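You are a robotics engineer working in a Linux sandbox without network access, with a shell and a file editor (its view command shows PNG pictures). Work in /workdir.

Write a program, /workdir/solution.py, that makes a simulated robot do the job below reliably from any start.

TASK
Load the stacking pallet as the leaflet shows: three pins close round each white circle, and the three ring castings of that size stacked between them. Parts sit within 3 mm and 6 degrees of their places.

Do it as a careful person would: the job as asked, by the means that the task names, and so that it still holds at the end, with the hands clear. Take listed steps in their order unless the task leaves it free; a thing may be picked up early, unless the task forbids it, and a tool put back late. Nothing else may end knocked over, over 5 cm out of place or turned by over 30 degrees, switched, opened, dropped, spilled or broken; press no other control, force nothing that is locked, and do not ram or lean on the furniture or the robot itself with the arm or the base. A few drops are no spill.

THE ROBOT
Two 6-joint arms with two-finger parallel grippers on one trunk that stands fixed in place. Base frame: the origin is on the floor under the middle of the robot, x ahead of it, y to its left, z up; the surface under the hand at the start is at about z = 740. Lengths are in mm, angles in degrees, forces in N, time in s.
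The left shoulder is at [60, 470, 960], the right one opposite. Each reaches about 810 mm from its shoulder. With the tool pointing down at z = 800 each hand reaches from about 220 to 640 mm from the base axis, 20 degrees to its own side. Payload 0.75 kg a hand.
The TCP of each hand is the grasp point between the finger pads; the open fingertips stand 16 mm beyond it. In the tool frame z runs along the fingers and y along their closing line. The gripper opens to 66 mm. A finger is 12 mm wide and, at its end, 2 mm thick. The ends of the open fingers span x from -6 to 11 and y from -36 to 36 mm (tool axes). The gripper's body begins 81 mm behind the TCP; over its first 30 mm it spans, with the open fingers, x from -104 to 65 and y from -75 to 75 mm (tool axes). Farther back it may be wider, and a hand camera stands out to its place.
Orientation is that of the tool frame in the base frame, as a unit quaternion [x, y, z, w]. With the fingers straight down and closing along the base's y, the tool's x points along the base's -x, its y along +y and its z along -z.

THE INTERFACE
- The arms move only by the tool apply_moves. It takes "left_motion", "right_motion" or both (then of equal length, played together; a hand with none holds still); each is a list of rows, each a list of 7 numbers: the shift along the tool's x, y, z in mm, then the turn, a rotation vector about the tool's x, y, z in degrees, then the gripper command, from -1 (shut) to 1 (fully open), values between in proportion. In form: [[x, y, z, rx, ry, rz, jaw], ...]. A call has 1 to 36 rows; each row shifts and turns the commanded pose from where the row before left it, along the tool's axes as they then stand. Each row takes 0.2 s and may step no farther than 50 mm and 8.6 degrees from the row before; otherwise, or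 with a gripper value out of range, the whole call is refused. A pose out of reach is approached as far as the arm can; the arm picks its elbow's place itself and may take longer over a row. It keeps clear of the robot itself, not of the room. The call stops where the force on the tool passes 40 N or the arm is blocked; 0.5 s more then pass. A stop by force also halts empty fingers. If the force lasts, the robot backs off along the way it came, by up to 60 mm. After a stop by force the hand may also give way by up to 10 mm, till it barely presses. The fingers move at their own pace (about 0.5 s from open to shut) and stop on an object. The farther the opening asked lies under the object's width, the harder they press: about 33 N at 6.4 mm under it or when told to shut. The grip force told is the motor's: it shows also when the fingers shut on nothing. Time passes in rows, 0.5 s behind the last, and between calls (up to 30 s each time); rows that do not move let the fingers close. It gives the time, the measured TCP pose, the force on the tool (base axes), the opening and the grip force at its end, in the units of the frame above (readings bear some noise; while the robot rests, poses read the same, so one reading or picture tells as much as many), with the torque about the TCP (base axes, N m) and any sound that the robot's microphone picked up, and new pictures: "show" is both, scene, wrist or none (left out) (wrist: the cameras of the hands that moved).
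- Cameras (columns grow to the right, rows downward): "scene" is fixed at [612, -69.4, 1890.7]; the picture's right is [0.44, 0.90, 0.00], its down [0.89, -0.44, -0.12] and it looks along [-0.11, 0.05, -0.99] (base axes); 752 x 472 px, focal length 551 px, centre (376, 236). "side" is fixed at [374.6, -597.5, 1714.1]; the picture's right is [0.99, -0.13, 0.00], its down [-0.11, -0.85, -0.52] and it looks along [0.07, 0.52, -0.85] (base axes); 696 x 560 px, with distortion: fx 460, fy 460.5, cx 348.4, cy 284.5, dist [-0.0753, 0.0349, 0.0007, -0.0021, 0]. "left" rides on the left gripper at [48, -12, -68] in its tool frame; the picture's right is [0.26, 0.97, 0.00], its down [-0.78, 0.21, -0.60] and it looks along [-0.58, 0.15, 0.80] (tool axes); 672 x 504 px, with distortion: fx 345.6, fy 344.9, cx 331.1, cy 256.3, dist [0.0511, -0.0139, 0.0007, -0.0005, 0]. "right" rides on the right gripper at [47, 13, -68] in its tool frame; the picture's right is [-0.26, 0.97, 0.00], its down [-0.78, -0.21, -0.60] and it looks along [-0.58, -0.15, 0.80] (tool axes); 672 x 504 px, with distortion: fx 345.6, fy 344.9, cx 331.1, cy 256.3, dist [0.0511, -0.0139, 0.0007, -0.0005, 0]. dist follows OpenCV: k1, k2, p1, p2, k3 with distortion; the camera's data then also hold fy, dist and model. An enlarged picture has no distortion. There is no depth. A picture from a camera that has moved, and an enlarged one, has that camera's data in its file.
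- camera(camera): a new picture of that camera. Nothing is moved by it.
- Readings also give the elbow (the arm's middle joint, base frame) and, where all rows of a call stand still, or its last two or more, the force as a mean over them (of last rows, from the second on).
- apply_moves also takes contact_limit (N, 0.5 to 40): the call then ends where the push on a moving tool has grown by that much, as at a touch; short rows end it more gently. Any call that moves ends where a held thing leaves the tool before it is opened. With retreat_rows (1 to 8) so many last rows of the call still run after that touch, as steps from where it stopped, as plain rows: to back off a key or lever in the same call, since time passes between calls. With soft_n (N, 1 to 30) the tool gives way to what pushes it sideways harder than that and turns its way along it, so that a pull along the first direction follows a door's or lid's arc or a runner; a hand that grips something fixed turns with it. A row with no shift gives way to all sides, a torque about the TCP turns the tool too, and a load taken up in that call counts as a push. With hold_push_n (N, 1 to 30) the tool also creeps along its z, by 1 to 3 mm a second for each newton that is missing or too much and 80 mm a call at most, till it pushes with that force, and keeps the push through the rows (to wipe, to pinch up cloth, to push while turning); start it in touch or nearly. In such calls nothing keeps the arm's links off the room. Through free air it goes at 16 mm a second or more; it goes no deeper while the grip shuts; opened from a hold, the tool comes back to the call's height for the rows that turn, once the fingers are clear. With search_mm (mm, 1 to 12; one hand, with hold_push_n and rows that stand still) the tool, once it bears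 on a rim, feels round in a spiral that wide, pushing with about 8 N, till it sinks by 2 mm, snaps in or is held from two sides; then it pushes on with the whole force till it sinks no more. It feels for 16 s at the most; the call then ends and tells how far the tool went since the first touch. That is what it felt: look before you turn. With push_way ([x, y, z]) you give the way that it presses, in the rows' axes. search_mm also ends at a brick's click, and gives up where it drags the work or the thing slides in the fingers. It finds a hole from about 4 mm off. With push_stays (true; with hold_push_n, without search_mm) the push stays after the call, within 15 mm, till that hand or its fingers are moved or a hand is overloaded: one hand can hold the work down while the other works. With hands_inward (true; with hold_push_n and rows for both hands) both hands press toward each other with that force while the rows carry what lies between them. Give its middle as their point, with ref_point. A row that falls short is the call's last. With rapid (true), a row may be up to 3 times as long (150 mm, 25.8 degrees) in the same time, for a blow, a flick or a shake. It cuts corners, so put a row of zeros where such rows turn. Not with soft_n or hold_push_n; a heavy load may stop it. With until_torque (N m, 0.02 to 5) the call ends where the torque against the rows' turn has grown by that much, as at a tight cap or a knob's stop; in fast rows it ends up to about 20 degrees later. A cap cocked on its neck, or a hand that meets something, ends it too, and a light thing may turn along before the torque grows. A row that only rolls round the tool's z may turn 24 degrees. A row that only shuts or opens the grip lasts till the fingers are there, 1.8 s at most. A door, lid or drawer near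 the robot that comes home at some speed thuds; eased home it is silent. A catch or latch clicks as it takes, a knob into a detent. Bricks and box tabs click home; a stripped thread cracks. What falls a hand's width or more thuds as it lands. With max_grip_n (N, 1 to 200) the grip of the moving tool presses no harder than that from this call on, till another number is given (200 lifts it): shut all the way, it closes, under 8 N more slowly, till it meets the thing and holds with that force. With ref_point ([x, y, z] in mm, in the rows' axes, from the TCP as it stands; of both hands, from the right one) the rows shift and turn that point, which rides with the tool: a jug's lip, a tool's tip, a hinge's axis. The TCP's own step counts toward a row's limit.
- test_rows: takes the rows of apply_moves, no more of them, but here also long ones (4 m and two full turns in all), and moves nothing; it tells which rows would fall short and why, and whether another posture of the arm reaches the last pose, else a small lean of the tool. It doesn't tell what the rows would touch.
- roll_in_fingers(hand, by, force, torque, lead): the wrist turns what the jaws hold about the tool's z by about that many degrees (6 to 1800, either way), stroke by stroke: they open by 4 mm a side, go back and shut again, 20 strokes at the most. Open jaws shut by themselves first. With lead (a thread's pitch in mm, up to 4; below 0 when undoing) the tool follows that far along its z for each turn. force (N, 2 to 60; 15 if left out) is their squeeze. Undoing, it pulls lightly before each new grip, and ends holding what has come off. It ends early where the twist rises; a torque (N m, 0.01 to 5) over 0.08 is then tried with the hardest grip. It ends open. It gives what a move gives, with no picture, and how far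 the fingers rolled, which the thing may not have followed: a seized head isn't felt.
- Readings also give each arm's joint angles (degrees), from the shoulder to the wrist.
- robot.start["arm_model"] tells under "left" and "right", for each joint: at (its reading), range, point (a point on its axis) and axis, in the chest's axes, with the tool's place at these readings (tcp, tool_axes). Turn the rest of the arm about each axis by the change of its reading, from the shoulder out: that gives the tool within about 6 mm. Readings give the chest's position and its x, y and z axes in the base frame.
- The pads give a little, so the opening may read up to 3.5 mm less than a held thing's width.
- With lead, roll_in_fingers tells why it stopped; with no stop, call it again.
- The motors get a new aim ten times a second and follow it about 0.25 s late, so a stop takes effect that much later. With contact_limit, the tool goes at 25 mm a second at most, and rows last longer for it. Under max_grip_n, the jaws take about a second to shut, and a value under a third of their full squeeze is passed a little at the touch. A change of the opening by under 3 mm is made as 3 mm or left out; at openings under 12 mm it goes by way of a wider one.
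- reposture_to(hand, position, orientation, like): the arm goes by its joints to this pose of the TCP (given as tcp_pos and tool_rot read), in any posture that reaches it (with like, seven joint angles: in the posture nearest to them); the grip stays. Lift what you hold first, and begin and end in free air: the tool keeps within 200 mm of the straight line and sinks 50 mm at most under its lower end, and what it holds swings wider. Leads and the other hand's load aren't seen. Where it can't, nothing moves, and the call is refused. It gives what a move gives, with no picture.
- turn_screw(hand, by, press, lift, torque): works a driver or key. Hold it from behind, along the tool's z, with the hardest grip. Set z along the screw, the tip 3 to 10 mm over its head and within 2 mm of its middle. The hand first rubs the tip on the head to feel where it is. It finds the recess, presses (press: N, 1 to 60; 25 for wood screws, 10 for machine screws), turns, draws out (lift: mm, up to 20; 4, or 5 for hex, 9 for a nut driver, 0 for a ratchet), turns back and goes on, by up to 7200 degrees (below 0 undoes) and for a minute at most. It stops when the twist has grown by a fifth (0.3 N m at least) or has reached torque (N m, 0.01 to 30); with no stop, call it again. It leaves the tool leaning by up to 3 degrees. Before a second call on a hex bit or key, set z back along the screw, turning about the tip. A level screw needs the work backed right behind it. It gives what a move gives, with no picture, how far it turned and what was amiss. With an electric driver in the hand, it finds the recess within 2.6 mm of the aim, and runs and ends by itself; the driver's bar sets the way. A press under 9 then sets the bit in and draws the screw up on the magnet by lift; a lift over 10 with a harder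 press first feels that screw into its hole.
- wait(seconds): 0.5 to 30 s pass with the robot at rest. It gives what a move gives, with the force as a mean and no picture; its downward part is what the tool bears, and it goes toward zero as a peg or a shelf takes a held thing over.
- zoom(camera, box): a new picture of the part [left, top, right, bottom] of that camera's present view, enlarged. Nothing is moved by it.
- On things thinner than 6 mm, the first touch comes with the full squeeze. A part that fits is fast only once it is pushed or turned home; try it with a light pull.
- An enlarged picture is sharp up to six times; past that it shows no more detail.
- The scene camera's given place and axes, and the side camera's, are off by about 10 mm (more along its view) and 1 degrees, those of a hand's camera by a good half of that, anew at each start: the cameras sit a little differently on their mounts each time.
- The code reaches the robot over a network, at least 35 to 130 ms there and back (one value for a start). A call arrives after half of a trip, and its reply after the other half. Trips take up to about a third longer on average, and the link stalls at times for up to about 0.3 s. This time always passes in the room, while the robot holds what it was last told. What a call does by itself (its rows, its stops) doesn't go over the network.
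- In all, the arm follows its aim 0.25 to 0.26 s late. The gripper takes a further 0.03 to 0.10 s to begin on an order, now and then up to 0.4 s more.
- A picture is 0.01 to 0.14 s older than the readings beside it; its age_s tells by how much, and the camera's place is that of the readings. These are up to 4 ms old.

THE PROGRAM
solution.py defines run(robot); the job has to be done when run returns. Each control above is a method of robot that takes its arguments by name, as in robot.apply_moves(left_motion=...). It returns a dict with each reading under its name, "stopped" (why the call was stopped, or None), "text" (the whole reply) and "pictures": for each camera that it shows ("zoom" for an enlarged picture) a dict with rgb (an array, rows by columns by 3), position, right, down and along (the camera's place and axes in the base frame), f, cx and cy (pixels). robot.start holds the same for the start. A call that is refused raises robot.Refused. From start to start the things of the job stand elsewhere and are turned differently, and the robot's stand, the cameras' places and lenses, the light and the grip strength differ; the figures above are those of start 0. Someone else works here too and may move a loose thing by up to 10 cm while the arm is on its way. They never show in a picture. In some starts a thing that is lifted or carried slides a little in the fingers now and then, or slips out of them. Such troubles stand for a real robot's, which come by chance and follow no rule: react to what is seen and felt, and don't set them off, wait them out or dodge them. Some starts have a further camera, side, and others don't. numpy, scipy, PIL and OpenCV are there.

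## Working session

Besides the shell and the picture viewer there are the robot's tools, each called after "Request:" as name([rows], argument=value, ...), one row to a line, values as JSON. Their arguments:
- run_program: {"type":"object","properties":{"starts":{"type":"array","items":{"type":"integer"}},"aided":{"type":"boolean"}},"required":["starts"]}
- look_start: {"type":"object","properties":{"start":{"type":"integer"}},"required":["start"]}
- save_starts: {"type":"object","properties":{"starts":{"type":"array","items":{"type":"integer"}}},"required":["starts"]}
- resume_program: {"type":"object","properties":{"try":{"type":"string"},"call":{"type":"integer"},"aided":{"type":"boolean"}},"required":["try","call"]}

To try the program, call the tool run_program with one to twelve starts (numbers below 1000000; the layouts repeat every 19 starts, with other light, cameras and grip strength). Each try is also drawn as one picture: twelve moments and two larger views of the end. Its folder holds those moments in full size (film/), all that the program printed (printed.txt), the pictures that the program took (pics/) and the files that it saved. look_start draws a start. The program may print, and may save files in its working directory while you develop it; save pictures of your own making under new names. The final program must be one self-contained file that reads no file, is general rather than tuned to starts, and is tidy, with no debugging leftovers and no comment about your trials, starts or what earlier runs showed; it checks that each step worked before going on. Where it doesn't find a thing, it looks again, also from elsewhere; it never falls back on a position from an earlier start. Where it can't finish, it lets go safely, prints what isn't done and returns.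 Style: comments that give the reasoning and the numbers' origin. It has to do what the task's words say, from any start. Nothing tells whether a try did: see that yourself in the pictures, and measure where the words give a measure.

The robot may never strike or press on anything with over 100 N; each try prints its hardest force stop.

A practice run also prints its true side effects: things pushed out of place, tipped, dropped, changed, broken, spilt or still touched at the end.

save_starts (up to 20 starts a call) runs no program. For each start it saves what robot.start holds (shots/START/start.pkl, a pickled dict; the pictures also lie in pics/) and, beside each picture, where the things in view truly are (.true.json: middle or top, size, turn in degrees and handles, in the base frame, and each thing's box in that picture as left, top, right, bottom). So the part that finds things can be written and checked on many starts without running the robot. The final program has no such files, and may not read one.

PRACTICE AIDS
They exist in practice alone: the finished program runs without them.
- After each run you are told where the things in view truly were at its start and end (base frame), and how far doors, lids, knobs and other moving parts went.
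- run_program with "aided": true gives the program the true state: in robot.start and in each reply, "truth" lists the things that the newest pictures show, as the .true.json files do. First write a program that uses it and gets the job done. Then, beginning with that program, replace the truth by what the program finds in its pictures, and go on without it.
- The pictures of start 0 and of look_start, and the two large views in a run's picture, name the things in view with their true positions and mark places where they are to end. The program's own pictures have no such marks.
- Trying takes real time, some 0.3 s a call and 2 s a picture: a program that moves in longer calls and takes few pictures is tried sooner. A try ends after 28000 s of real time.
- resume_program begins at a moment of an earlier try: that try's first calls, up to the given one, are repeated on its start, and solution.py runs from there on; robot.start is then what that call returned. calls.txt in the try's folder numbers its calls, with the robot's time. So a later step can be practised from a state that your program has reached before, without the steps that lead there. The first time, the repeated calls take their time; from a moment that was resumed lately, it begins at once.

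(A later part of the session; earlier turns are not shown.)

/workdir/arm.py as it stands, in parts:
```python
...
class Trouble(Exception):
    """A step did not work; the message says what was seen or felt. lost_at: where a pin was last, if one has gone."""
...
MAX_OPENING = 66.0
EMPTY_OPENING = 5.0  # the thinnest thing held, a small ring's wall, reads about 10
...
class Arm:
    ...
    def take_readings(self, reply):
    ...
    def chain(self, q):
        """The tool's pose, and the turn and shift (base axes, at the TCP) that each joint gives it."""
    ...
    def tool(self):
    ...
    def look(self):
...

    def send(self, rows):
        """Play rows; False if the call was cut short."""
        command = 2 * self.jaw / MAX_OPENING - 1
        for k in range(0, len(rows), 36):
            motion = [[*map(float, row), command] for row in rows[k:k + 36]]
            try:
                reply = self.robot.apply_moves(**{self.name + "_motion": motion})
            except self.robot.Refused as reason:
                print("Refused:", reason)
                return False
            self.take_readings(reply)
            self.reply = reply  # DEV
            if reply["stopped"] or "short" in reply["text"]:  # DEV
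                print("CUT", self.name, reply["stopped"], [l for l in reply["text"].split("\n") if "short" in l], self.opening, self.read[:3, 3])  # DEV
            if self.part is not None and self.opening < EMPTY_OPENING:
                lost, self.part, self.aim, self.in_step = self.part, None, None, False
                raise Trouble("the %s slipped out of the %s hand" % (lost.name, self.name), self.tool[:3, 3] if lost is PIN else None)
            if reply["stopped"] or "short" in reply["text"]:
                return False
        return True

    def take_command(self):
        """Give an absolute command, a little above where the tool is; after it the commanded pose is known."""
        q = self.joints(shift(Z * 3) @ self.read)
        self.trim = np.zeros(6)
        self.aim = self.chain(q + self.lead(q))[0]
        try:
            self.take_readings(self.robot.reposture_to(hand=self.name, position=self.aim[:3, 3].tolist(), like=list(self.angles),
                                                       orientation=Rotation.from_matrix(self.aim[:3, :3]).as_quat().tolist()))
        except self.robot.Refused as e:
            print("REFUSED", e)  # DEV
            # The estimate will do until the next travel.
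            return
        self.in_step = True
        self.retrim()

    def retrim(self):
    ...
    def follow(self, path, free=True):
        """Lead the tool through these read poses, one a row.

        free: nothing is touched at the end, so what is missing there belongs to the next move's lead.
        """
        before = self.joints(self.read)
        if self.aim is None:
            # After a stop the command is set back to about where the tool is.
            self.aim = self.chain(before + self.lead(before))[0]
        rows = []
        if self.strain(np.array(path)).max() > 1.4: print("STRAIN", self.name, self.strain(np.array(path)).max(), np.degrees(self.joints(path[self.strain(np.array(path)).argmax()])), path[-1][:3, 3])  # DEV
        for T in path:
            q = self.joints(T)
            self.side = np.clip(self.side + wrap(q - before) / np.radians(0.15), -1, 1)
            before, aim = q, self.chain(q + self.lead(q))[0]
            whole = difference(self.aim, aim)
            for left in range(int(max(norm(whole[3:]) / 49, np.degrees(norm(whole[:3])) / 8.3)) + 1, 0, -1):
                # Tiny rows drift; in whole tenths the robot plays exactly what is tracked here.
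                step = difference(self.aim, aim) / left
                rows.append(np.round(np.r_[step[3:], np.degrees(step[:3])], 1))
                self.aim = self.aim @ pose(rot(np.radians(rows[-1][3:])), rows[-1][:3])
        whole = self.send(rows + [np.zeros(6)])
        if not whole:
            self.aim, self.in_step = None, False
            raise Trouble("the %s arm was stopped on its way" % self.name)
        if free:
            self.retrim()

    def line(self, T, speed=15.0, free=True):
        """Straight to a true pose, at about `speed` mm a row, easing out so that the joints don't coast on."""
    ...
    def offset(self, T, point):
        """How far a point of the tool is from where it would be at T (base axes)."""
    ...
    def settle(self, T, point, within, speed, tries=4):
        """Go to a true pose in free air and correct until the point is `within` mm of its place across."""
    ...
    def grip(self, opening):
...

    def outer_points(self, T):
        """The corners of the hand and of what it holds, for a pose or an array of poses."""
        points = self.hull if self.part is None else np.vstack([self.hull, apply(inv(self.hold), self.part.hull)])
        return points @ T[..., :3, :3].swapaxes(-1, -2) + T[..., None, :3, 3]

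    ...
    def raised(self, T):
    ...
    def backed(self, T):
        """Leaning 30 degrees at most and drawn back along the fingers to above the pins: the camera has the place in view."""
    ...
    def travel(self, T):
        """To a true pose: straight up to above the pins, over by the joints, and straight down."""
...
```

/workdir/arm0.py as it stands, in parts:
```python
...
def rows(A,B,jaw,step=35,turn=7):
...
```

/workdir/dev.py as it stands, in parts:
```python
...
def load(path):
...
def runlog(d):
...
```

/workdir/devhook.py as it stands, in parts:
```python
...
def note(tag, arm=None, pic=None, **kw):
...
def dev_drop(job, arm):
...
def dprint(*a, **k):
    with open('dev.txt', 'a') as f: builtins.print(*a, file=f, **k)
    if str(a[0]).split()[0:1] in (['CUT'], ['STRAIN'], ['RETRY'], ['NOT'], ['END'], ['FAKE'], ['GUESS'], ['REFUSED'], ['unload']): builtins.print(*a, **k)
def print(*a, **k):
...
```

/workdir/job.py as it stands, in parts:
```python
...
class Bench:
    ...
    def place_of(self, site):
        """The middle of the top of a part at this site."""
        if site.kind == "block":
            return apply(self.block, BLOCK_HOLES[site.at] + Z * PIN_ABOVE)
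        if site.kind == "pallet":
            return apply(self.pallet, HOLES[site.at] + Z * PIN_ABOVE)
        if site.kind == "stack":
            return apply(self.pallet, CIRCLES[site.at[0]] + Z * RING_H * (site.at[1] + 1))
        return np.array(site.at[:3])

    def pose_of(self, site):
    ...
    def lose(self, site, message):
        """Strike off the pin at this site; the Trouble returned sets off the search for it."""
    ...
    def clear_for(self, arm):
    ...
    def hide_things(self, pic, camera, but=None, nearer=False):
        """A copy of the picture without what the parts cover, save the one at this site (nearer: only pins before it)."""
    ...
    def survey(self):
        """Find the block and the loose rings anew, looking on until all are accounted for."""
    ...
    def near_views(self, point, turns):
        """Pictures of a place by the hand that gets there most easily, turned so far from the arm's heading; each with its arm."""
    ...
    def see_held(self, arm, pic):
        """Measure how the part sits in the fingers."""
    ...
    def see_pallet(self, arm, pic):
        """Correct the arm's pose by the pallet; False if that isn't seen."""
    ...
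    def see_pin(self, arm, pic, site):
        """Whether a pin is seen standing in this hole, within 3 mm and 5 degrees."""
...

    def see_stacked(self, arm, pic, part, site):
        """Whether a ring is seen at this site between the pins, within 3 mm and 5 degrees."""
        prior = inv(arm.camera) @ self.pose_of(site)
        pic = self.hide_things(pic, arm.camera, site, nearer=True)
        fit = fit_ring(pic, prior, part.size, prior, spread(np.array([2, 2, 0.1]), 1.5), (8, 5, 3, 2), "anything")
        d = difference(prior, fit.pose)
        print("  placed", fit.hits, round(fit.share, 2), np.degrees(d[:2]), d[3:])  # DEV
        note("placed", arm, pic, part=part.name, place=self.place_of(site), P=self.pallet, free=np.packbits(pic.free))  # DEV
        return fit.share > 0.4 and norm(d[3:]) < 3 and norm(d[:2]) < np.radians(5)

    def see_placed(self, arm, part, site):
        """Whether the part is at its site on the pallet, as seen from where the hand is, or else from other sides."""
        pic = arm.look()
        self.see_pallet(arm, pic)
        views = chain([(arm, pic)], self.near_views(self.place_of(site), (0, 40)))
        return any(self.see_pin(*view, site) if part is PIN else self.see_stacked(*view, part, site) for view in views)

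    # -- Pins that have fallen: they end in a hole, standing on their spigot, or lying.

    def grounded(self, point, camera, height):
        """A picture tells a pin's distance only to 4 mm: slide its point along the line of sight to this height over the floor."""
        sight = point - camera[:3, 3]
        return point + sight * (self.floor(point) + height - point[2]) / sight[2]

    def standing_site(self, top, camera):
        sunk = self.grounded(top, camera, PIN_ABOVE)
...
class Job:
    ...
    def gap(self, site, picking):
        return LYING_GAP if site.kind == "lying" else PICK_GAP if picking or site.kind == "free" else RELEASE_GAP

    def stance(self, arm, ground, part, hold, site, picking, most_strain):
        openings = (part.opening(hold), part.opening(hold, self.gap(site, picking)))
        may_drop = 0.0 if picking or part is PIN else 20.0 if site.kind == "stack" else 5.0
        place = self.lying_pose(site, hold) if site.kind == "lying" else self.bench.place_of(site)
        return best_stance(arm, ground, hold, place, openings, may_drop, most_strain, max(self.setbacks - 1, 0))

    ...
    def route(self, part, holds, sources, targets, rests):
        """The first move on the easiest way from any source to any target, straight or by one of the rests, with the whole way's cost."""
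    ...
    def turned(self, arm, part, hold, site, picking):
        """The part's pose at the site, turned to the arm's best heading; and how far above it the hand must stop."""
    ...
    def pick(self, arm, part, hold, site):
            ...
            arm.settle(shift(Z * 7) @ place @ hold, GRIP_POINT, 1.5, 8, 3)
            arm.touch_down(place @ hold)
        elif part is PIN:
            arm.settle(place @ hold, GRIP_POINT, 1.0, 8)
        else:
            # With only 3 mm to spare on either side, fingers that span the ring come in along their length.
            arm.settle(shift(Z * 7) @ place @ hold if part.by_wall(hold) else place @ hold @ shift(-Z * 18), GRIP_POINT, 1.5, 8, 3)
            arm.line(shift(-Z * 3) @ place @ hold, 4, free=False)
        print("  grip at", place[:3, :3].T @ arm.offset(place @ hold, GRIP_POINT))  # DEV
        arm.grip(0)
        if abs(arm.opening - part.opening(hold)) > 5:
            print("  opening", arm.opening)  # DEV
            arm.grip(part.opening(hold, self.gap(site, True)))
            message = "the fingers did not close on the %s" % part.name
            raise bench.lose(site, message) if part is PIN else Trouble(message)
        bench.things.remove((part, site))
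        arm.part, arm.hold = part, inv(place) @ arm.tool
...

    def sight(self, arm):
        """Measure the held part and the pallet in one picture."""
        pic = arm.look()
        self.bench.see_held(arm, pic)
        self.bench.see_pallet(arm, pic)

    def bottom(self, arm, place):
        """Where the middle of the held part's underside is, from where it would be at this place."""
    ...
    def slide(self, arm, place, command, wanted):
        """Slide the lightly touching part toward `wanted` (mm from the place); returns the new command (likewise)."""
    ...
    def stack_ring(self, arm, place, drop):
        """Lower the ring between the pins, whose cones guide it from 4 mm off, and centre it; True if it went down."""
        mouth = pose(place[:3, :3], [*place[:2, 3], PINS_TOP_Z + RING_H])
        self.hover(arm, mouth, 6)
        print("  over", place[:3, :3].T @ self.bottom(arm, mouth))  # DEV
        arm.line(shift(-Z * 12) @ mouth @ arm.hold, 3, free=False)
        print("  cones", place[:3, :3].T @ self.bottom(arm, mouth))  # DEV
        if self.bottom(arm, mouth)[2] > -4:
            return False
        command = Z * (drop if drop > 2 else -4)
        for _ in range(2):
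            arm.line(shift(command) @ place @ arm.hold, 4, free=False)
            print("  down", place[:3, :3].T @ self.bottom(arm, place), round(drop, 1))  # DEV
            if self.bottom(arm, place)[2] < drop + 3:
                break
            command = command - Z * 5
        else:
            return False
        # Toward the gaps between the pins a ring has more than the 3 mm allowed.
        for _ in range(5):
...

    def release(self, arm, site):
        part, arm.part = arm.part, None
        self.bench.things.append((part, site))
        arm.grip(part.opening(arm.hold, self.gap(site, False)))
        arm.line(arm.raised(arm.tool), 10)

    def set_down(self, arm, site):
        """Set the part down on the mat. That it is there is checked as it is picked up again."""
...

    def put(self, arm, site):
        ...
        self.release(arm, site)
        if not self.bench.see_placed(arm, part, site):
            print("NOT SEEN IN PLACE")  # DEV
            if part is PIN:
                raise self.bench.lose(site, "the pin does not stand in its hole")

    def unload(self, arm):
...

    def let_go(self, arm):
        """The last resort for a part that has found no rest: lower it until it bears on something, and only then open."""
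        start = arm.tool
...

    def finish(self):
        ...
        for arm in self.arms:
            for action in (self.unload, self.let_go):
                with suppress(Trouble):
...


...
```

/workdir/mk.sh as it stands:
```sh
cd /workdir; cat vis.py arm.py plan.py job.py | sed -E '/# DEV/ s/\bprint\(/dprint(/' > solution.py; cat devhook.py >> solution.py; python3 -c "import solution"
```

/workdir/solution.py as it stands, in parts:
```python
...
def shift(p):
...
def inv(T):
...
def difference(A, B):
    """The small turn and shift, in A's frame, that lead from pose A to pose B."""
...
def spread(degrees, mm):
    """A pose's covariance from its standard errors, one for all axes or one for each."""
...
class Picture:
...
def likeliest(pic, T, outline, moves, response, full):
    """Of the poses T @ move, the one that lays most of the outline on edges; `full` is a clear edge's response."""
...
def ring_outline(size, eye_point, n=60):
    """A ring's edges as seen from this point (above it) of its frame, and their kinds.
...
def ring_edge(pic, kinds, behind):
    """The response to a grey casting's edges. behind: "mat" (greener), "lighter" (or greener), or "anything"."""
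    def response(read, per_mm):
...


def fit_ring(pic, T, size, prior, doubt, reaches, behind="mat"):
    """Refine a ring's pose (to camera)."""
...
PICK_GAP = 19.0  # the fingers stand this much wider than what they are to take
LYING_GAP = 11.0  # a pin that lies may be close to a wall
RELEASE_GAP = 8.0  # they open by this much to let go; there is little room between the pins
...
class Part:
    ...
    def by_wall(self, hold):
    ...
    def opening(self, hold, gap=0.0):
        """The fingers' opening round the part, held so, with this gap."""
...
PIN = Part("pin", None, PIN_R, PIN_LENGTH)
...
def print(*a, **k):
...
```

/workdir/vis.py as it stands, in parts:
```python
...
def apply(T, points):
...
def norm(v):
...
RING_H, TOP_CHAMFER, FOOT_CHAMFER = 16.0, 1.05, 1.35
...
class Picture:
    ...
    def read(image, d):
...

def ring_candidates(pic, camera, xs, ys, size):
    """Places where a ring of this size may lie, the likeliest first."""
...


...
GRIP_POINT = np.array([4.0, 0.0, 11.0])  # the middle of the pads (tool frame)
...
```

```bash
cd /workdir && cat > t21.py <<'EOF'
from dev import *
import solution as S, sys
from solution import *
np.set_printoptions(precision=1,suppress=True)
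def measure(pic,prior,size,zs=1.5):
    outline, kinds = ring_outline(size, inv(prior)[:3, 3])
    moves = np.array([shift(p) for p in product(np.arange(-4, 4.1), np.arange(-4, 4.1), (-2, 0, 2))])
    T = likeliest(pic, prior, outline, moves, ring_edge(pic, kinds, "anything"), 0.2)
    return max((fit_ring(pic, U, size, prior, spread(np.array([0.7, 0.7, 0.1]), np.array([3,3,zs])), (5, 3, 2), "anything") for U in (T,prior)),key=lambda f:f.hits)
for d in sys.argv[1:]:
    L=runlog(d); print(d)
    for l in L:
        if l['tag']!='placed': continue
        p=S.Picture(load(l['file'])); p.free=np.unpackbits(l['free'])[:p.free.size].reshape(p.free.shape)
        size=['large','medium','small'].index(l['part'].split()[0])
        prior=inv(l['tool']@inv(l['eye']))@shift(l['place'])
        old=fit_ring(p, prior, size, prior, spread(np.array([2, 2, 0.1]), 1.5), (8, 5, 3, 2), "anything")
        f=measure(p,prior,size); g=measure(p,prior,size,0.05)
        print('  ',size,round((l['place'][2]-780)/16),old.hits,'%.2f'%old.share,difference(prior,old.pose)[3:],'|',f.hits,'%.2f'%f.share,difference(prior,f.pose)[3:],'|',g.hits,'%.2f'%g.share,difference(prior,g.pose)[3:])
EOF
python3 t21.py runs/024_start6 runs/024_start3 runs/024_start9 runs/024_start4 runs/024_start7 runs/024_start8
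```

```text
runs/024_start6
   0 0 83 0.85 [ 0.5 -0.4 -0.8] | 82 0.84 [ 0.5 -0.3 -0.7] | 76 0.77 [ 0.2 -0.2 -0. ]
   0 1 78 0.86 [ 0.1  0.5 -0.9] | 79 0.87 [ 0.1  0.6 -0.8] | 71 0.78 [-0.2  1.1 -0. ]
   0 2 67 0.88 [-0.1 -0.3 -0.4] | 66 0.87 [-0.1 -0.3 -0.4] | 67 0.88 [-0.3 -0.1 -0. ]
   1 0 66 0.92 [-0.  -1.7 -0.4] | 65 0.90 [-0.  -1.6 -0.3] | 63 0.88 [-0.3 -1.8 -0. ]
   1 1 77 0.96 [ 0.1  0.5 -1.2] | 77 0.96 [ 0.1  0.6 -1.2] | 67 0.83 [-0.7  1.2 -0. ]
   1 2 91 0.89 [ 0.6 -0.8 -1. ] | 92 0.90 [ 0.6 -0.8 -1. ] | 74 0.73 [-0.1 -0.2 -0. ]
   2 0 71 0.82 [-0.8 -0.2 -1.3] | 72 0.83 [-0.8 -0.2 -1.2] | 62 0.70 [-0.8 -0.7 -0. ]
   2 1 39 0.41 [-1.1  0.2 -2.3] | 81 0.88 [-2.6 -1.3 -1.8] | 69 0.77 [-3.1 -2.1 -0. ]
   2 2 84 0.90 [-0.2 -0.  -1.3] | 84 0.90 [-0.2 -0.  -1.4] | 75 0.80 [-0.8 -0.6 -0. ]
runs/024_start3
   0 0 44 0.90 [-1.  -0.2 -0.7] | 43 0.88 [-1.1 -0.2 -0.7] | 44 0.90 [-1.5  0.4 -0. ]
   0 1 54 0.96 [ 0.3 -0.4 -0.5] | 54 0.96 [ 0.3 -0.4 -0.6] | 54 0.96 [-0.4 -0.1 -0. ]
   0 2 88 0.91 [-0.9  0.7 -0.3] | 89 0.92 [-0.9  0.7 -0.3] | 87 0.90 [-1.1  0.6 -0. ]
   1 0 73 0.83 [ 0.4 -0.3 -0.8] | 76 0.86 [ 0.4 -0.3 -0.6] | 79 0.90 [ 0.2 -0.6 -0. ]
   1 1 83 0.93 [-0.4  0.9 -0.5] | 83 0.93 [-0.4  0.9 -0.5] | 80 0.90 [-0.6  0.8 -0. ]
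   1 2 69 0.88 [ 0.9 -2.6  0.8] | 69 0.88 [ 0.9 -2.6  0.8] | 67 0.86 [ 1.2 -2.4  0. ]
   2 0 51 0.72 [-0.5 -0.7 -0.4] | 49 0.68 [-0.4 -0.6 -0.3] | 51 0.71 [-0.5 -0.8 -0. ]
   2 1 65 0.73 [ 0.2 -0.8 -0.6] | 68 0.76 [ 0.1 -0.7 -0.6] | 62 0.69 [ 0. -1. -0.]
   2 2 72 0.79 [ 0.4 -0.2 -0.4] | 73 0.80 [ 0.5 -0.2 -0.5] | 73 0.80 [ 0.4 -0.3 -0. ]
runs/024_start9
   0 0 43 0.74 [ 0.  -1.6 -2.1] | 47 0.81 [ 0.3 -1.7 -2.2] | 34 0.60 [-0.3 -0.2 -0. ]
   0 1 40 0.73 [ 0.8 -0.5 -0.6] | 41 0.76 [ 0.8 -0.4 -0.5] | 45 0.82 [ 0.7 -0.3 -0. ]
   0 2 37 0.77 [ 0.5 -0.1 -0.3] | 37 0.77 [ 0.5 -0.1 -0.4] | 40 0.83 [ 0.4 -0.  -0. ]
   1 0 41 0.85 [-0.1 -0.1 -0.4] | 43 0.90 [-0.2 -0.1 -0.4] | 44 0.94 [-0.4 -0.3 -0. ]
   1 1 44 0.77 [ 0.3 -0.3 -0.1] | 51 0.88 [ 1.  -1.6 -1.8] | 46 0.81 [ 0.2 -0.2 -0. ]
   1 2 58 0.91 [ 0.5  0.  -0.2] | 58 0.91 [ 0.5  0.  -0.2] | 60 0.92 [ 0.3  0.1 -0. ]
   2 0 55 0.89 [-0.2 -0.6 -1.4] | 51 0.81 [ 0.3  0.1 -2.3] | 43 0.68 [-0.5 -0.9 -0. ]
   2 1 36 0.42 [ 0.1  1.3 -3. ] | 75 0.93 [-2.9 -0.8 -0.8] | 70 0.86 [-3.2 -1.1 -0. ]
   2 1 70 0.92 [-2.8 -1.1 -1.7] | 66 0.88 [-3.  -1.3 -1. ] | 62 0.83 [-3.4 -1.7 -0. ]
   2 1 81 0.86 [-2.8 -1.1 -1.8] | 81 0.86 [-2.9 -1.3 -1.4] | 78 0.81 [-3.1 -2.  -0. ]
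   2 2 59 0.81 [0.1 1.  0.7] | 59 0.81 [0.1 1.  0.7] | 57 0.79 [0.3 1.3 0. ]
runs/024_start4
   0 0 73 0.81 [ 0.7 -0.5 -0.5] | 74 0.82 [ 0.7 -0.5 -0.5] | 70 0.78 [ 0.6 -0.5 -0. ]
   0 1 65 0.79 [-0.3 -0.4 -0.7] | 65 0.79 [-0.3 -0.4 -0.7] | 65 0.79 [-0.5 -0.3 -0. ]
   0 2 70 0.92 [ 0.3 -0.  -0.8] | 70 0.92 [ 0.3 -0.  -0.8] | 60 0.80 [-0.1  0.  -0. ]
   1 0 63 0.90 [ 0.8 -0.4 -0.3] | 62 0.86 [ 1.2 -0.6 -0.4] | 62 0.86 [ 1.  -0.5 -0. ]
   1 1 67 0.94 [ 0.1  0.6 -0.4] | 68 0.96 [ 0.1  0.7 -0.4] | 66 0.92 [-0.2  0.5 -0. ]
   1 2 89 0.94 [-1.9  0.3 -0.6] | 88 0.93 [-1.9  0.3 -0.5] | 82 0.86 [-2.3  0.6 -0. ]
   2 0 47 0.73 [-1.3 -0.6 -0.9] | 56 0.82 [-0.9 -0.  -1.7] | 49 0.75 [-1.9 -0.9  0. ]
   2 1 62 0.84 [-0.6 -0.6 -0.7] | 61 0.84 [-0.6 -0.4 -0.8] | 62 0.84 [-0.8 -0.9 -0. ]
   2 2 67 0.81 [ 0.9  0.8 -0.5] | 68 0.82 [ 0.9  0.9 -0.6] | 69 0.84 [ 0.8  0.6 -0. ]
runs/024_start7
   0 0 74 0.90 [-0.6  1.1 -0.5] | 72 0.88 [-0.6  1.  -0.4] | 73 0.89 [-0.7  1.2 -0. ]
   0 1 78 0.92 [ 1.3  1.9 -0.6] | 77 0.91 [ 1.3  1.9 -0.6] | 76 0.89 [ 0.8  2.1 -0. ]
   0 2 55 0.85 [ 0.5  0.4 -0.1] | 55 0.85 [ 0.6  0.4 -0.1] | 54 0.83 [ 0.6  0.4 -0. ]
   1 0 74 0.84 [ 1.1  0.4 -1.1] | 74 0.84 [ 1.   0.4 -1. ] | 72 0.82 [ 0.7 -0.  -0. ]
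   1 1 80 0.82 [-0.4  0.1 -0.9] | 80 0.82 [-0.4  0.2 -0.9] | 79 0.81 [-0.8 -0.4 -0. ]
   1 2 67 0.93 [-0.3 -0.5 -0.2] | 67 0.93 [-0.3 -0.5 -0.2] | 67 0.93 [-0.3 -0.4 -0. ]
   2 0 73 0.90 [-0.5 -0.9 -1.1] | 71 0.88 [-0.6 -0.9 -0.7] | 66 0.81 [-0.8 -1.1 -0. ]
   2 1 66 0.72 [-0.4 -0.6 -1.7] | 70 0.76 [-0.4 -0.5 -1.8] | 55 0.62 [-0.6 -1.3 -0. ]
   2 2 73 0.79 [-0.7  0.  -1.4] | 74 0.80 [-0.7  0.1 -1.4] | 62 0.70 [-1.  -0.6 -0. ]
runs/024_start8
   0 0 75 0.95 [-0.4  0.6 -0.4] | 66 0.82 [-0.2  0.4 -0.2] | 66 0.82 [-0.3  0.5 -0. ]
   0 1 42 0.79 [ 0.2  0.3 -0.6] | 44 0.81 [ 0.2  0.3 -0.4] | 46 0.87 [-0.1  0.4 -0. ]
   0 2 46 0.98 [-0.4  1.6 -0.4] | 46 0.98 [-0.3  1.6 -0.4] | 45 0.96 [-0.5  1.8 -0. ]
   1 0 66 0.82 [ 0.3 -0.2 -0.7] | 66 0.84 [ 0.3 -0.2 -0.5] | 64 0.81 [ 0.1 -0.4 -0. ]
   1 1 64 0.93 [-0.2  0.4 -1.1] | 64 0.91 [-0.2  0.5 -1.1] | 59 0.84 [-1.   0.8 -0. ]
   1 2 89 0.93 [-0.2 -0.1 -0.3] | 90 0.94 [-0.2 -0.1 -0.3] | 88 0.92 [-0.3 -0.2 -0. ]
   2 0 72 0.82 [ 0.7 -0.5 -1.8] | 69 0.78 [ 0.6 -0.8 -1.2] | 65 0.72 [ 0.3 -1.2 -0. ]
   2 1 80 0.88 [-0.7 -0.1 -1. ] | 79 0.85 [-0.7 -0.1 -1. ] | 68 0.74 [-0.9 -0.7 -0. ]
   2 2 79 0.90 [-0.1  0.3 -1.3] | 80 0.90 [-0.1  0.3 -1.3] | 59 0.66 [-0.8 -0.  -0. ]
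```

```bash
cd /workdir && cp job.py old/job_v4.py && python3 - <<'EOF'
s = open('arm.py').read()
a = s.index('    def send(self, rows):'); b = s.index('    def take_command')
s = s[:a] + '''    def send(self, rows):
        """Play rows; False if the call was cut short."""
        command = 2 * self.jaw / MAX_OPENING - 1
        for k in range(0, len(rows), 36):
            try:
                reply = self.robot.apply_moves(**{self.name + "_motion": [[*map(float, row), command] for row in rows[k:k + 36]]})
                self.take_readings(reply)
                cut = reply["stopped"] or "short" in reply["text"]
                self.reply = reply  # DEV
                if cut: print("CUT", self.name, str(reply["stopped"])[:90], [l for l in reply["text"].split("\\n") if "short" in l], self.opening, self.read[:3, 3])  # DEV
            except self.robot.Refused:
                cut = True
                print("REFUSED")  # DEV
            empty = self.part is not None and self.opening < EMPTY_OPENING
            if cut or empty:
                self.aim, self.in_step = None, False
            if empty:
                lost, self.part = self.part, None
                raise Trouble("the %s slipped out of the %s hand" % (lost.name, self.name), self.tool[:3, 3] if lost is PIN else None)
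            if cut:
                return False
        return True

''' + s[b:]
s = s.replace('''        whole = self.send(rows + [np.zeros(6)])
        if not whole:
            self.aim, self.in_step = None, False
            raise Trouble''', '''        if not self.send(rows + [np.zeros(6)]):
            raise Trouble''')
s = s.replace('''    def outer_points(self, T):
''', '''    def let_go(self, opening):
        """Open the fingers. In the same row the command drops what bore the load and pressed on the part, or the hand would spring."""
        self.part, self.jaw, self.side = None, opening, np.zeros(6)
        self.follow([self.read], free=False)

    def outer_points(self, T):
''')
open('arm.py', 'w').write(s)

s = open('vis.py').read()
s = s.replace('''def ring_candidates(''', '''def find_stacked_ring(pic, prior, size):
    """The pose (to camera) of a ring between the pins. The edges of the one below may mislead, so all of its play is tried."""
    outline, kinds = ring_outline(size, inv(prior)[:3, 3])
    moves = np.array([shift(p) for p in product(range(-4, 5), range(-4, 5), (-2, 0, 2))])
    doubt = spread(np.array([0.7, 0.7, 0.1]), np.array([3, 3, 1.2]))
    fits = [fit_ring(pic, T, size, prior, doubt, (5, 3, 2), "anything")
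            for T in (prior, likeliest(pic, prior, outline, moves, ring_edge(pic, kinds, "anything"), 0.2))]
    return max(fits, key=lambda fit: fit.hits)


def ring_candidates(''')
open('vis.py', 'w').write(s)

s = open('job.py').read()
a = s.index('    def see_stacked('); b = s.index('    # -- Pins that have fallen')
s = s[:a] + '''    def views_of(self, arm, site):
        """Pictures of a site on the pallet, from where this hand is and then from other sides; each with its arm."""
        pic = arm.look()
        self.see_pallet(arm, pic)
        return chain([(arm, pic)], self.near_views(self.place_of(site), (0, 40)))

    def see_stacked(self, views, part, site):
        """How far to the side of its place a stacked ring lies; None if no view shows it level and at its height."""
        for arm, pic in views:
            prior = inv(arm.camera) @ self.pose_of(site)
            pic = self.hide_things(pic, arm.camera, site, nearer=True)
            fit = find_stacked_ring(pic, prior, part.size)
            d = difference(prior, fit.pose)
            print("  placed", fit.hits, round(fit.share, 2), np.degrees(d[:2]), d[3:])  # DEV
            note("placed", arm, pic, part=part.name, place=self.place_of(site), P=self.pallet, free=np.packbits(pic.free))  # DEV
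            if fit.share > 0.6 and fit.hits > 25 and abs(d[5]) < 3 and norm(d[:2]) < np.radians(4):
                return d[3:] * [1, 1, 0]
        return None

''' + s[b:]

s = s.replace('''        return LYING_GAP if site.kind == "lying" else PICK_GAP if picking or site.kind == "free" else RELEASE_GAP
''', '''        if site.kind == "stack":
            return RELEASE_GAP + 2 * picking
        return LYING_GAP if site.kind == "lying" else PICK_GAP if picking or site.kind == "free" else RELEASE_GAP
''')
s = s.replace('''        may_drop = 0.0 if picking or part is PIN else 20.0 if site.kind == "stack" else 5.0
''', '''        # Between the pins the fingers may not get right down: a ring is let fall the rest, or taken by its upper half.
        may_drop = (9.0 if picking else 20.0) if site.kind == "stack" else 0.0 if picking or part is PIN else 5.0
''')

a = s.index('''        print("  grip at"'''); b = s.index('    def sight(self, arm):')
s = s[:a] + '''        self.close_on(arm, part, hold, site, place)

        gripped = arm.tool
        arm.line(shift(Z * 30) @ gripped, 6, free=False)
        print("  lifted", arm.opening, arm.tool[:3, 3] - gripped[:3, 3])  # DEV
        if arm.tool[2, 3] < gripped[2, 3] + 15:
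            # A pin that cants in its hole only wedges harder when pulled.
            arm.line(shift(-Z * 3) @ gripped, 4, free=False)
            self.release(arm, site)
            raise Trouble("the %s sticks" % part.name)
        arm.retrim()
        bench.see_held(arm, arm.look())
        dev_drop(self, arm)  # DEV
        return True

    def close_on(self, arm, part, hold, site, place):
        print("  grip at", place[:3, :3].T @ arm.offset(place @ hold, GRIP_POINT))  # DEV
        arm.grip(0)
        if abs(arm.opening - part.opening(hold)) > 5:
            print("  opening", arm.opening)  # DEV
            arm.grip(part.opening(hold, self.gap(site, True)))
            message = "the fingers did not close on the %s" % part.name
            raise self.bench.lose(site, message) if part is PIN else Trouble(message)
        self.bench.things.remove((part, site))
        arm.part, arm.hold = part, inv(place) @ arm.tool
        # Closing has drawn hand and part together along the closing line.
        arm.hold[1, 3] += apply(hold, GRIP_POINT)[1] - apply(arm.hold, GRIP_POINT)[1]

''' + s[b:]

a = s.index('''        # Toward the gaps between the pins a ring has more'''); b = s.index('    def set_down(')
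s = s[:a] + '''        self.centre(arm, place, command)
        return True

    def centre(self, arm, place, command):
        """Slide the ring to the middle: toward the gaps between the pins it has more play than the 3 mm allowed."""
        for _ in range(5):
            if norm(self.bottom(arm, place)[:2]) < 0.9:
                break
            command = self.slide(arm, place, command, np.zeros(3))
            print("  centre", place[:3, :3].T @ self.bottom(arm, place))  # DEV
        print("  let go", self.bottom(arm, place), command)  # DEV

    def release(self, arm, site):
        self.bench.things.append((arm.part, site))
        before = arm.tool  # DEV
        arm.let_go(arm.part.opening(arm.hold, self.gap(site, False)))
        print("  sprang", arm.offset(before, GRIP_POINT))  # DEV
        arm.line(arm.raised(arm.tool), 10)

    def true_up(self, arm, part, site):
        """Check a stacked ring, and centre it again if letting go has nudged it. The picture tells its place to 0.7 mm."""
        bench = self.bench
        for allowed in (1.8, 1.8, 2.2, 2.5, np.inf):
            off = bench.see_stacked(bench.views_of(arm, site), part, site)
            if off is None:
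                # It was felt to go down between the pins, so it is there unless it shows elsewhere.
                print("NOT SEEN IN PLACE")  # DEV
                bench.survey()
                if sum(thing is part for thing, _ in bench.things) > 3:
                    bench.things.remove((part, site))
                    raise Trouble("the %s is not between its pins" % part.name)
                return
            if norm(off) < allowed:
                break
            move = self.route(part, [entry for entry in part.holds if part.by_wall(entry[0])], [site], [site], [])
            print("RECENTRE", part.name, site.at, off, "cost %.1f" % move.cost)  # DEV
            if np.isinf(move.cost):
                break
            arm = move.arm
            self.shift_ring(arm, part, move.hold, site, off)
        if norm(off) > 3:
            print("Not done: a %s lies %.1f mm from its place" % (part.name, norm(off)))

    def shift_ring(self, arm, part, hold, site, off):
        """Take a stacked ring by its wall, `off` from its place, and slide it there without lifting it."""
        bench = self.bench
        bench.clear_for(arm)
        arm.jaw = part.opening(hold, self.gap(site, True))
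        place, drop = self.turned(arm, part, hold, site, True)
        for T in (arm.backed(place @ hold), shift(Z * (drop + 26)) @ place @ hold):
            arm.travel(T)
            pic = arm.look()
            bench.see_pallet(arm, pic)
        # Seen from here, the arm's own error drops out.
        seen = bench.see_stacked([(arm, pic)], part, site)
        lies = shift(off if seen is None else seen) @ place
        arm.settle(shift(Z * (RING_H + 2)) @ lies @ hold, GRIP_POINT, 1.0, 4)
        arm.line(shift(Z * max(drop, 4)) @ lies @ hold, 3, free=False)
        self.close_on(arm, part, hold, site, lies)
        self.centre(arm, place, self.bottom(arm, place) * [1, 1, 0] - Z * 4)
        self.release(arm, site)

''' + s[b:]

s = s.replace('''        if not self.bench.see_placed(arm, part, site):
            print("NOT SEEN IN PLACE")  # DEV
            if part is PIN:
                raise self.bench.lose(site, "the pin does not stand in its hole")
''', '''        if part is not PIN:
            self.true_up(arm, part, site)
        elif not any(self.bench.see_pin(*view, site) for view in self.bench.views_of(arm, site)):
            raise self.bench.lose(site, "the pin does not stand in its hole")
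''')
s = s.replace('''    def let_go(self, arm):
        """The last''', '''    def lay_down_here(self, arm):
        """The last''').replace("(self.unload, self.let_go)", "(self.unload, self.lay_down_here)")
s = s.replace('''        part, arm.part = arm.part, None
        arm.grip(part.opening(arm.hold, RELEASE_GAP))
''', '''        arm.let_go(arm.part.opening(arm.hold, RELEASE_GAP))
''')
open('job.py', 'w').write(s)
s = open('devhook.py').read()
s = s.replace("['unload'])", "['unload'], ['RECENTRE'])")
open('devhook.py', 'w').write(s)
EOF
sh mk.sh; grep -n "def true_up" -A3 solution.py; sed -i 's/for allowed in (1.8, 1.8, 2.2, 2.5, np.inf)/for allowed in (1.0, 1.8, 2.2, 2.5, np.inf)/' solution.py
```

```text
2009:    def true_up(self, arm, part, site):
2010-        """Check a stacked ring, and centre it again if letting go has nudged it. The picture tells its place to 0.7 mm."""
2011-        bench = self.bench
2012-        for allowed in (1.8, 1.8, 2.2, 2.5, np.inf):
```

```bash
cd /workdir && ls && cat mk.sh && wc -l vis.py arm.py plan.py job.py devhook.py solution.py && cat devhook.py && cat sm.sh
```

```text
arm.py
arm0.py
dev.py
dev.txt
devhook.py
exp.py
exp2.py
exp_drop.py
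exp_old.py
job.py
keep.py
layouts.pkl
mk.sh
o1.txt
o2.txt
old
pics
plan.py
runs
shots
sm.sh
solution.py
start0
t1.py
t10.py
t11.py
t12.py
t13.py
t14.py
t15.py
t16.py
t17.py
t18.py
t19.py
t2.py
t20.py
t21.py
t3.py
t4.py
t5.py
t6.py
t7.py
t8.py
t9.py
v
vis.py
cd /workdir; cat vis.py arm.py plan.py job.py | sed -E '/# DEV/ s/\bprint\(/dprint(/' > solution.py; cat devhook.py >> solution.py; python3 -c "import solution"
   783 vis.py
   342 arm.py
   157 plan.py
   892 job.py
    51 devhook.py
  2225 solution.py
  4450 total


import pickle, time
np.set_printoptions(precision=1, suppress=True, linewidth=200)
LOG = []
def note(tag, arm=None, pic=None, **kw):
    if arm is not None:
        kw.update(arm=arm.name, read=arm.read, tool=arm.tool, eye=arm.eye, opening=arm.opening)
    if pic is not None:
        kw.update(key=pic.key, last=getattr(pic, 'last', None))
    LOG.append(dict(tag=tag, **kw))
    pickle.dump(LOG, open('log.pkl', 'wb'))
_init = Picture.__init__
def _init2(self, data):
    _init(self, data); self.key = int(np.asarray(data['rgb'])[::7, ::7].astype(np.int64).sum())
Picture.__init__ = _init2
TRUTH = [None]
DROPS = {'pin': 0, 'ring': 0}
def dev_start(robot):
    global RNG
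    RNG = np.random.default_rng(int(robot.start["left_tcp_pos"][0] * 10))
    cam = robot.camera
    def camera(**kw):
        r = cam(**kw); TRUTH[0] = r.get("truth"); return r
    try: robot.camera = camera
    except Exception as e: print("no hook", e)
def dev_truth(job, arm):
    if TRUTH[0] is not None:
        arm.look()
        near = sorted(TRUTH[0], key=lambda t: norm(np.array(t["centre"]) - arm.tool[:3, 3]))[:1]
        dprint("  TRUE", [(t["name"], t["centre"], t.get("tilt")) for t in near], apply(arm.tool @ inv(arm.hold), PIN_MIDDLE))
COUNT = {"pin": 0, "ring": 0}
def dev_drop(job, arm):
    kind = "pin" if arm.part is PIN else "ring"
    if COUNT[kind] >= DROPS[kind] or RNG.random() > 0.5 or abs(tilt_of(arm.hold)) > 0.85: return
    COUNT[kind] += 1
    up = RNG.uniform(0, 50); side = RNG.uniform(0, 120) if up > 15 else 0
    arm.line(arm.raised(shift(Z * up) @ arm.tool) if side else shift(Z * up) @ arm.tool, 15)
    way = job.bench.pallet[:3, 3] - arm.tool[:3, 3]; way[2] = 0
    if side: arm.line(shift(side * way / norm(way)) @ arm.tool, 15)
    print("FAKE DROP", arm.part.name, arm.tool[:3, 3])
    part, arm.part = arm.part, None
    arm.grip(arm.opening + 8); arm.part = part; arm.grip(0)

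import builtins
def dprint(*a, **k):
    with open('dev.txt', 'a') as f: builtins.print(*a, file=f, **k)
    if str(a[0]).split()[0:1] in (['CUT'], ['STRAIN'], ['RETRY'], ['NOT'], ['END'], ['FAKE'], ['GUESS'], ['REFUSED'], ['unload'], ['RECENTRE']): builtins.print(*a, **k)
def print(*a, **k):
    with open('dev.txt', 'a') as f: builtins.print(*a, file=f, **k)
    builtins.print(*a, **k)
for f in "$@"; do echo "== $f"; grep -E "^[A-Za-z]|loose|TRUE|standing\?|opening" $f/dev.txt | cut -c1-190; done
```

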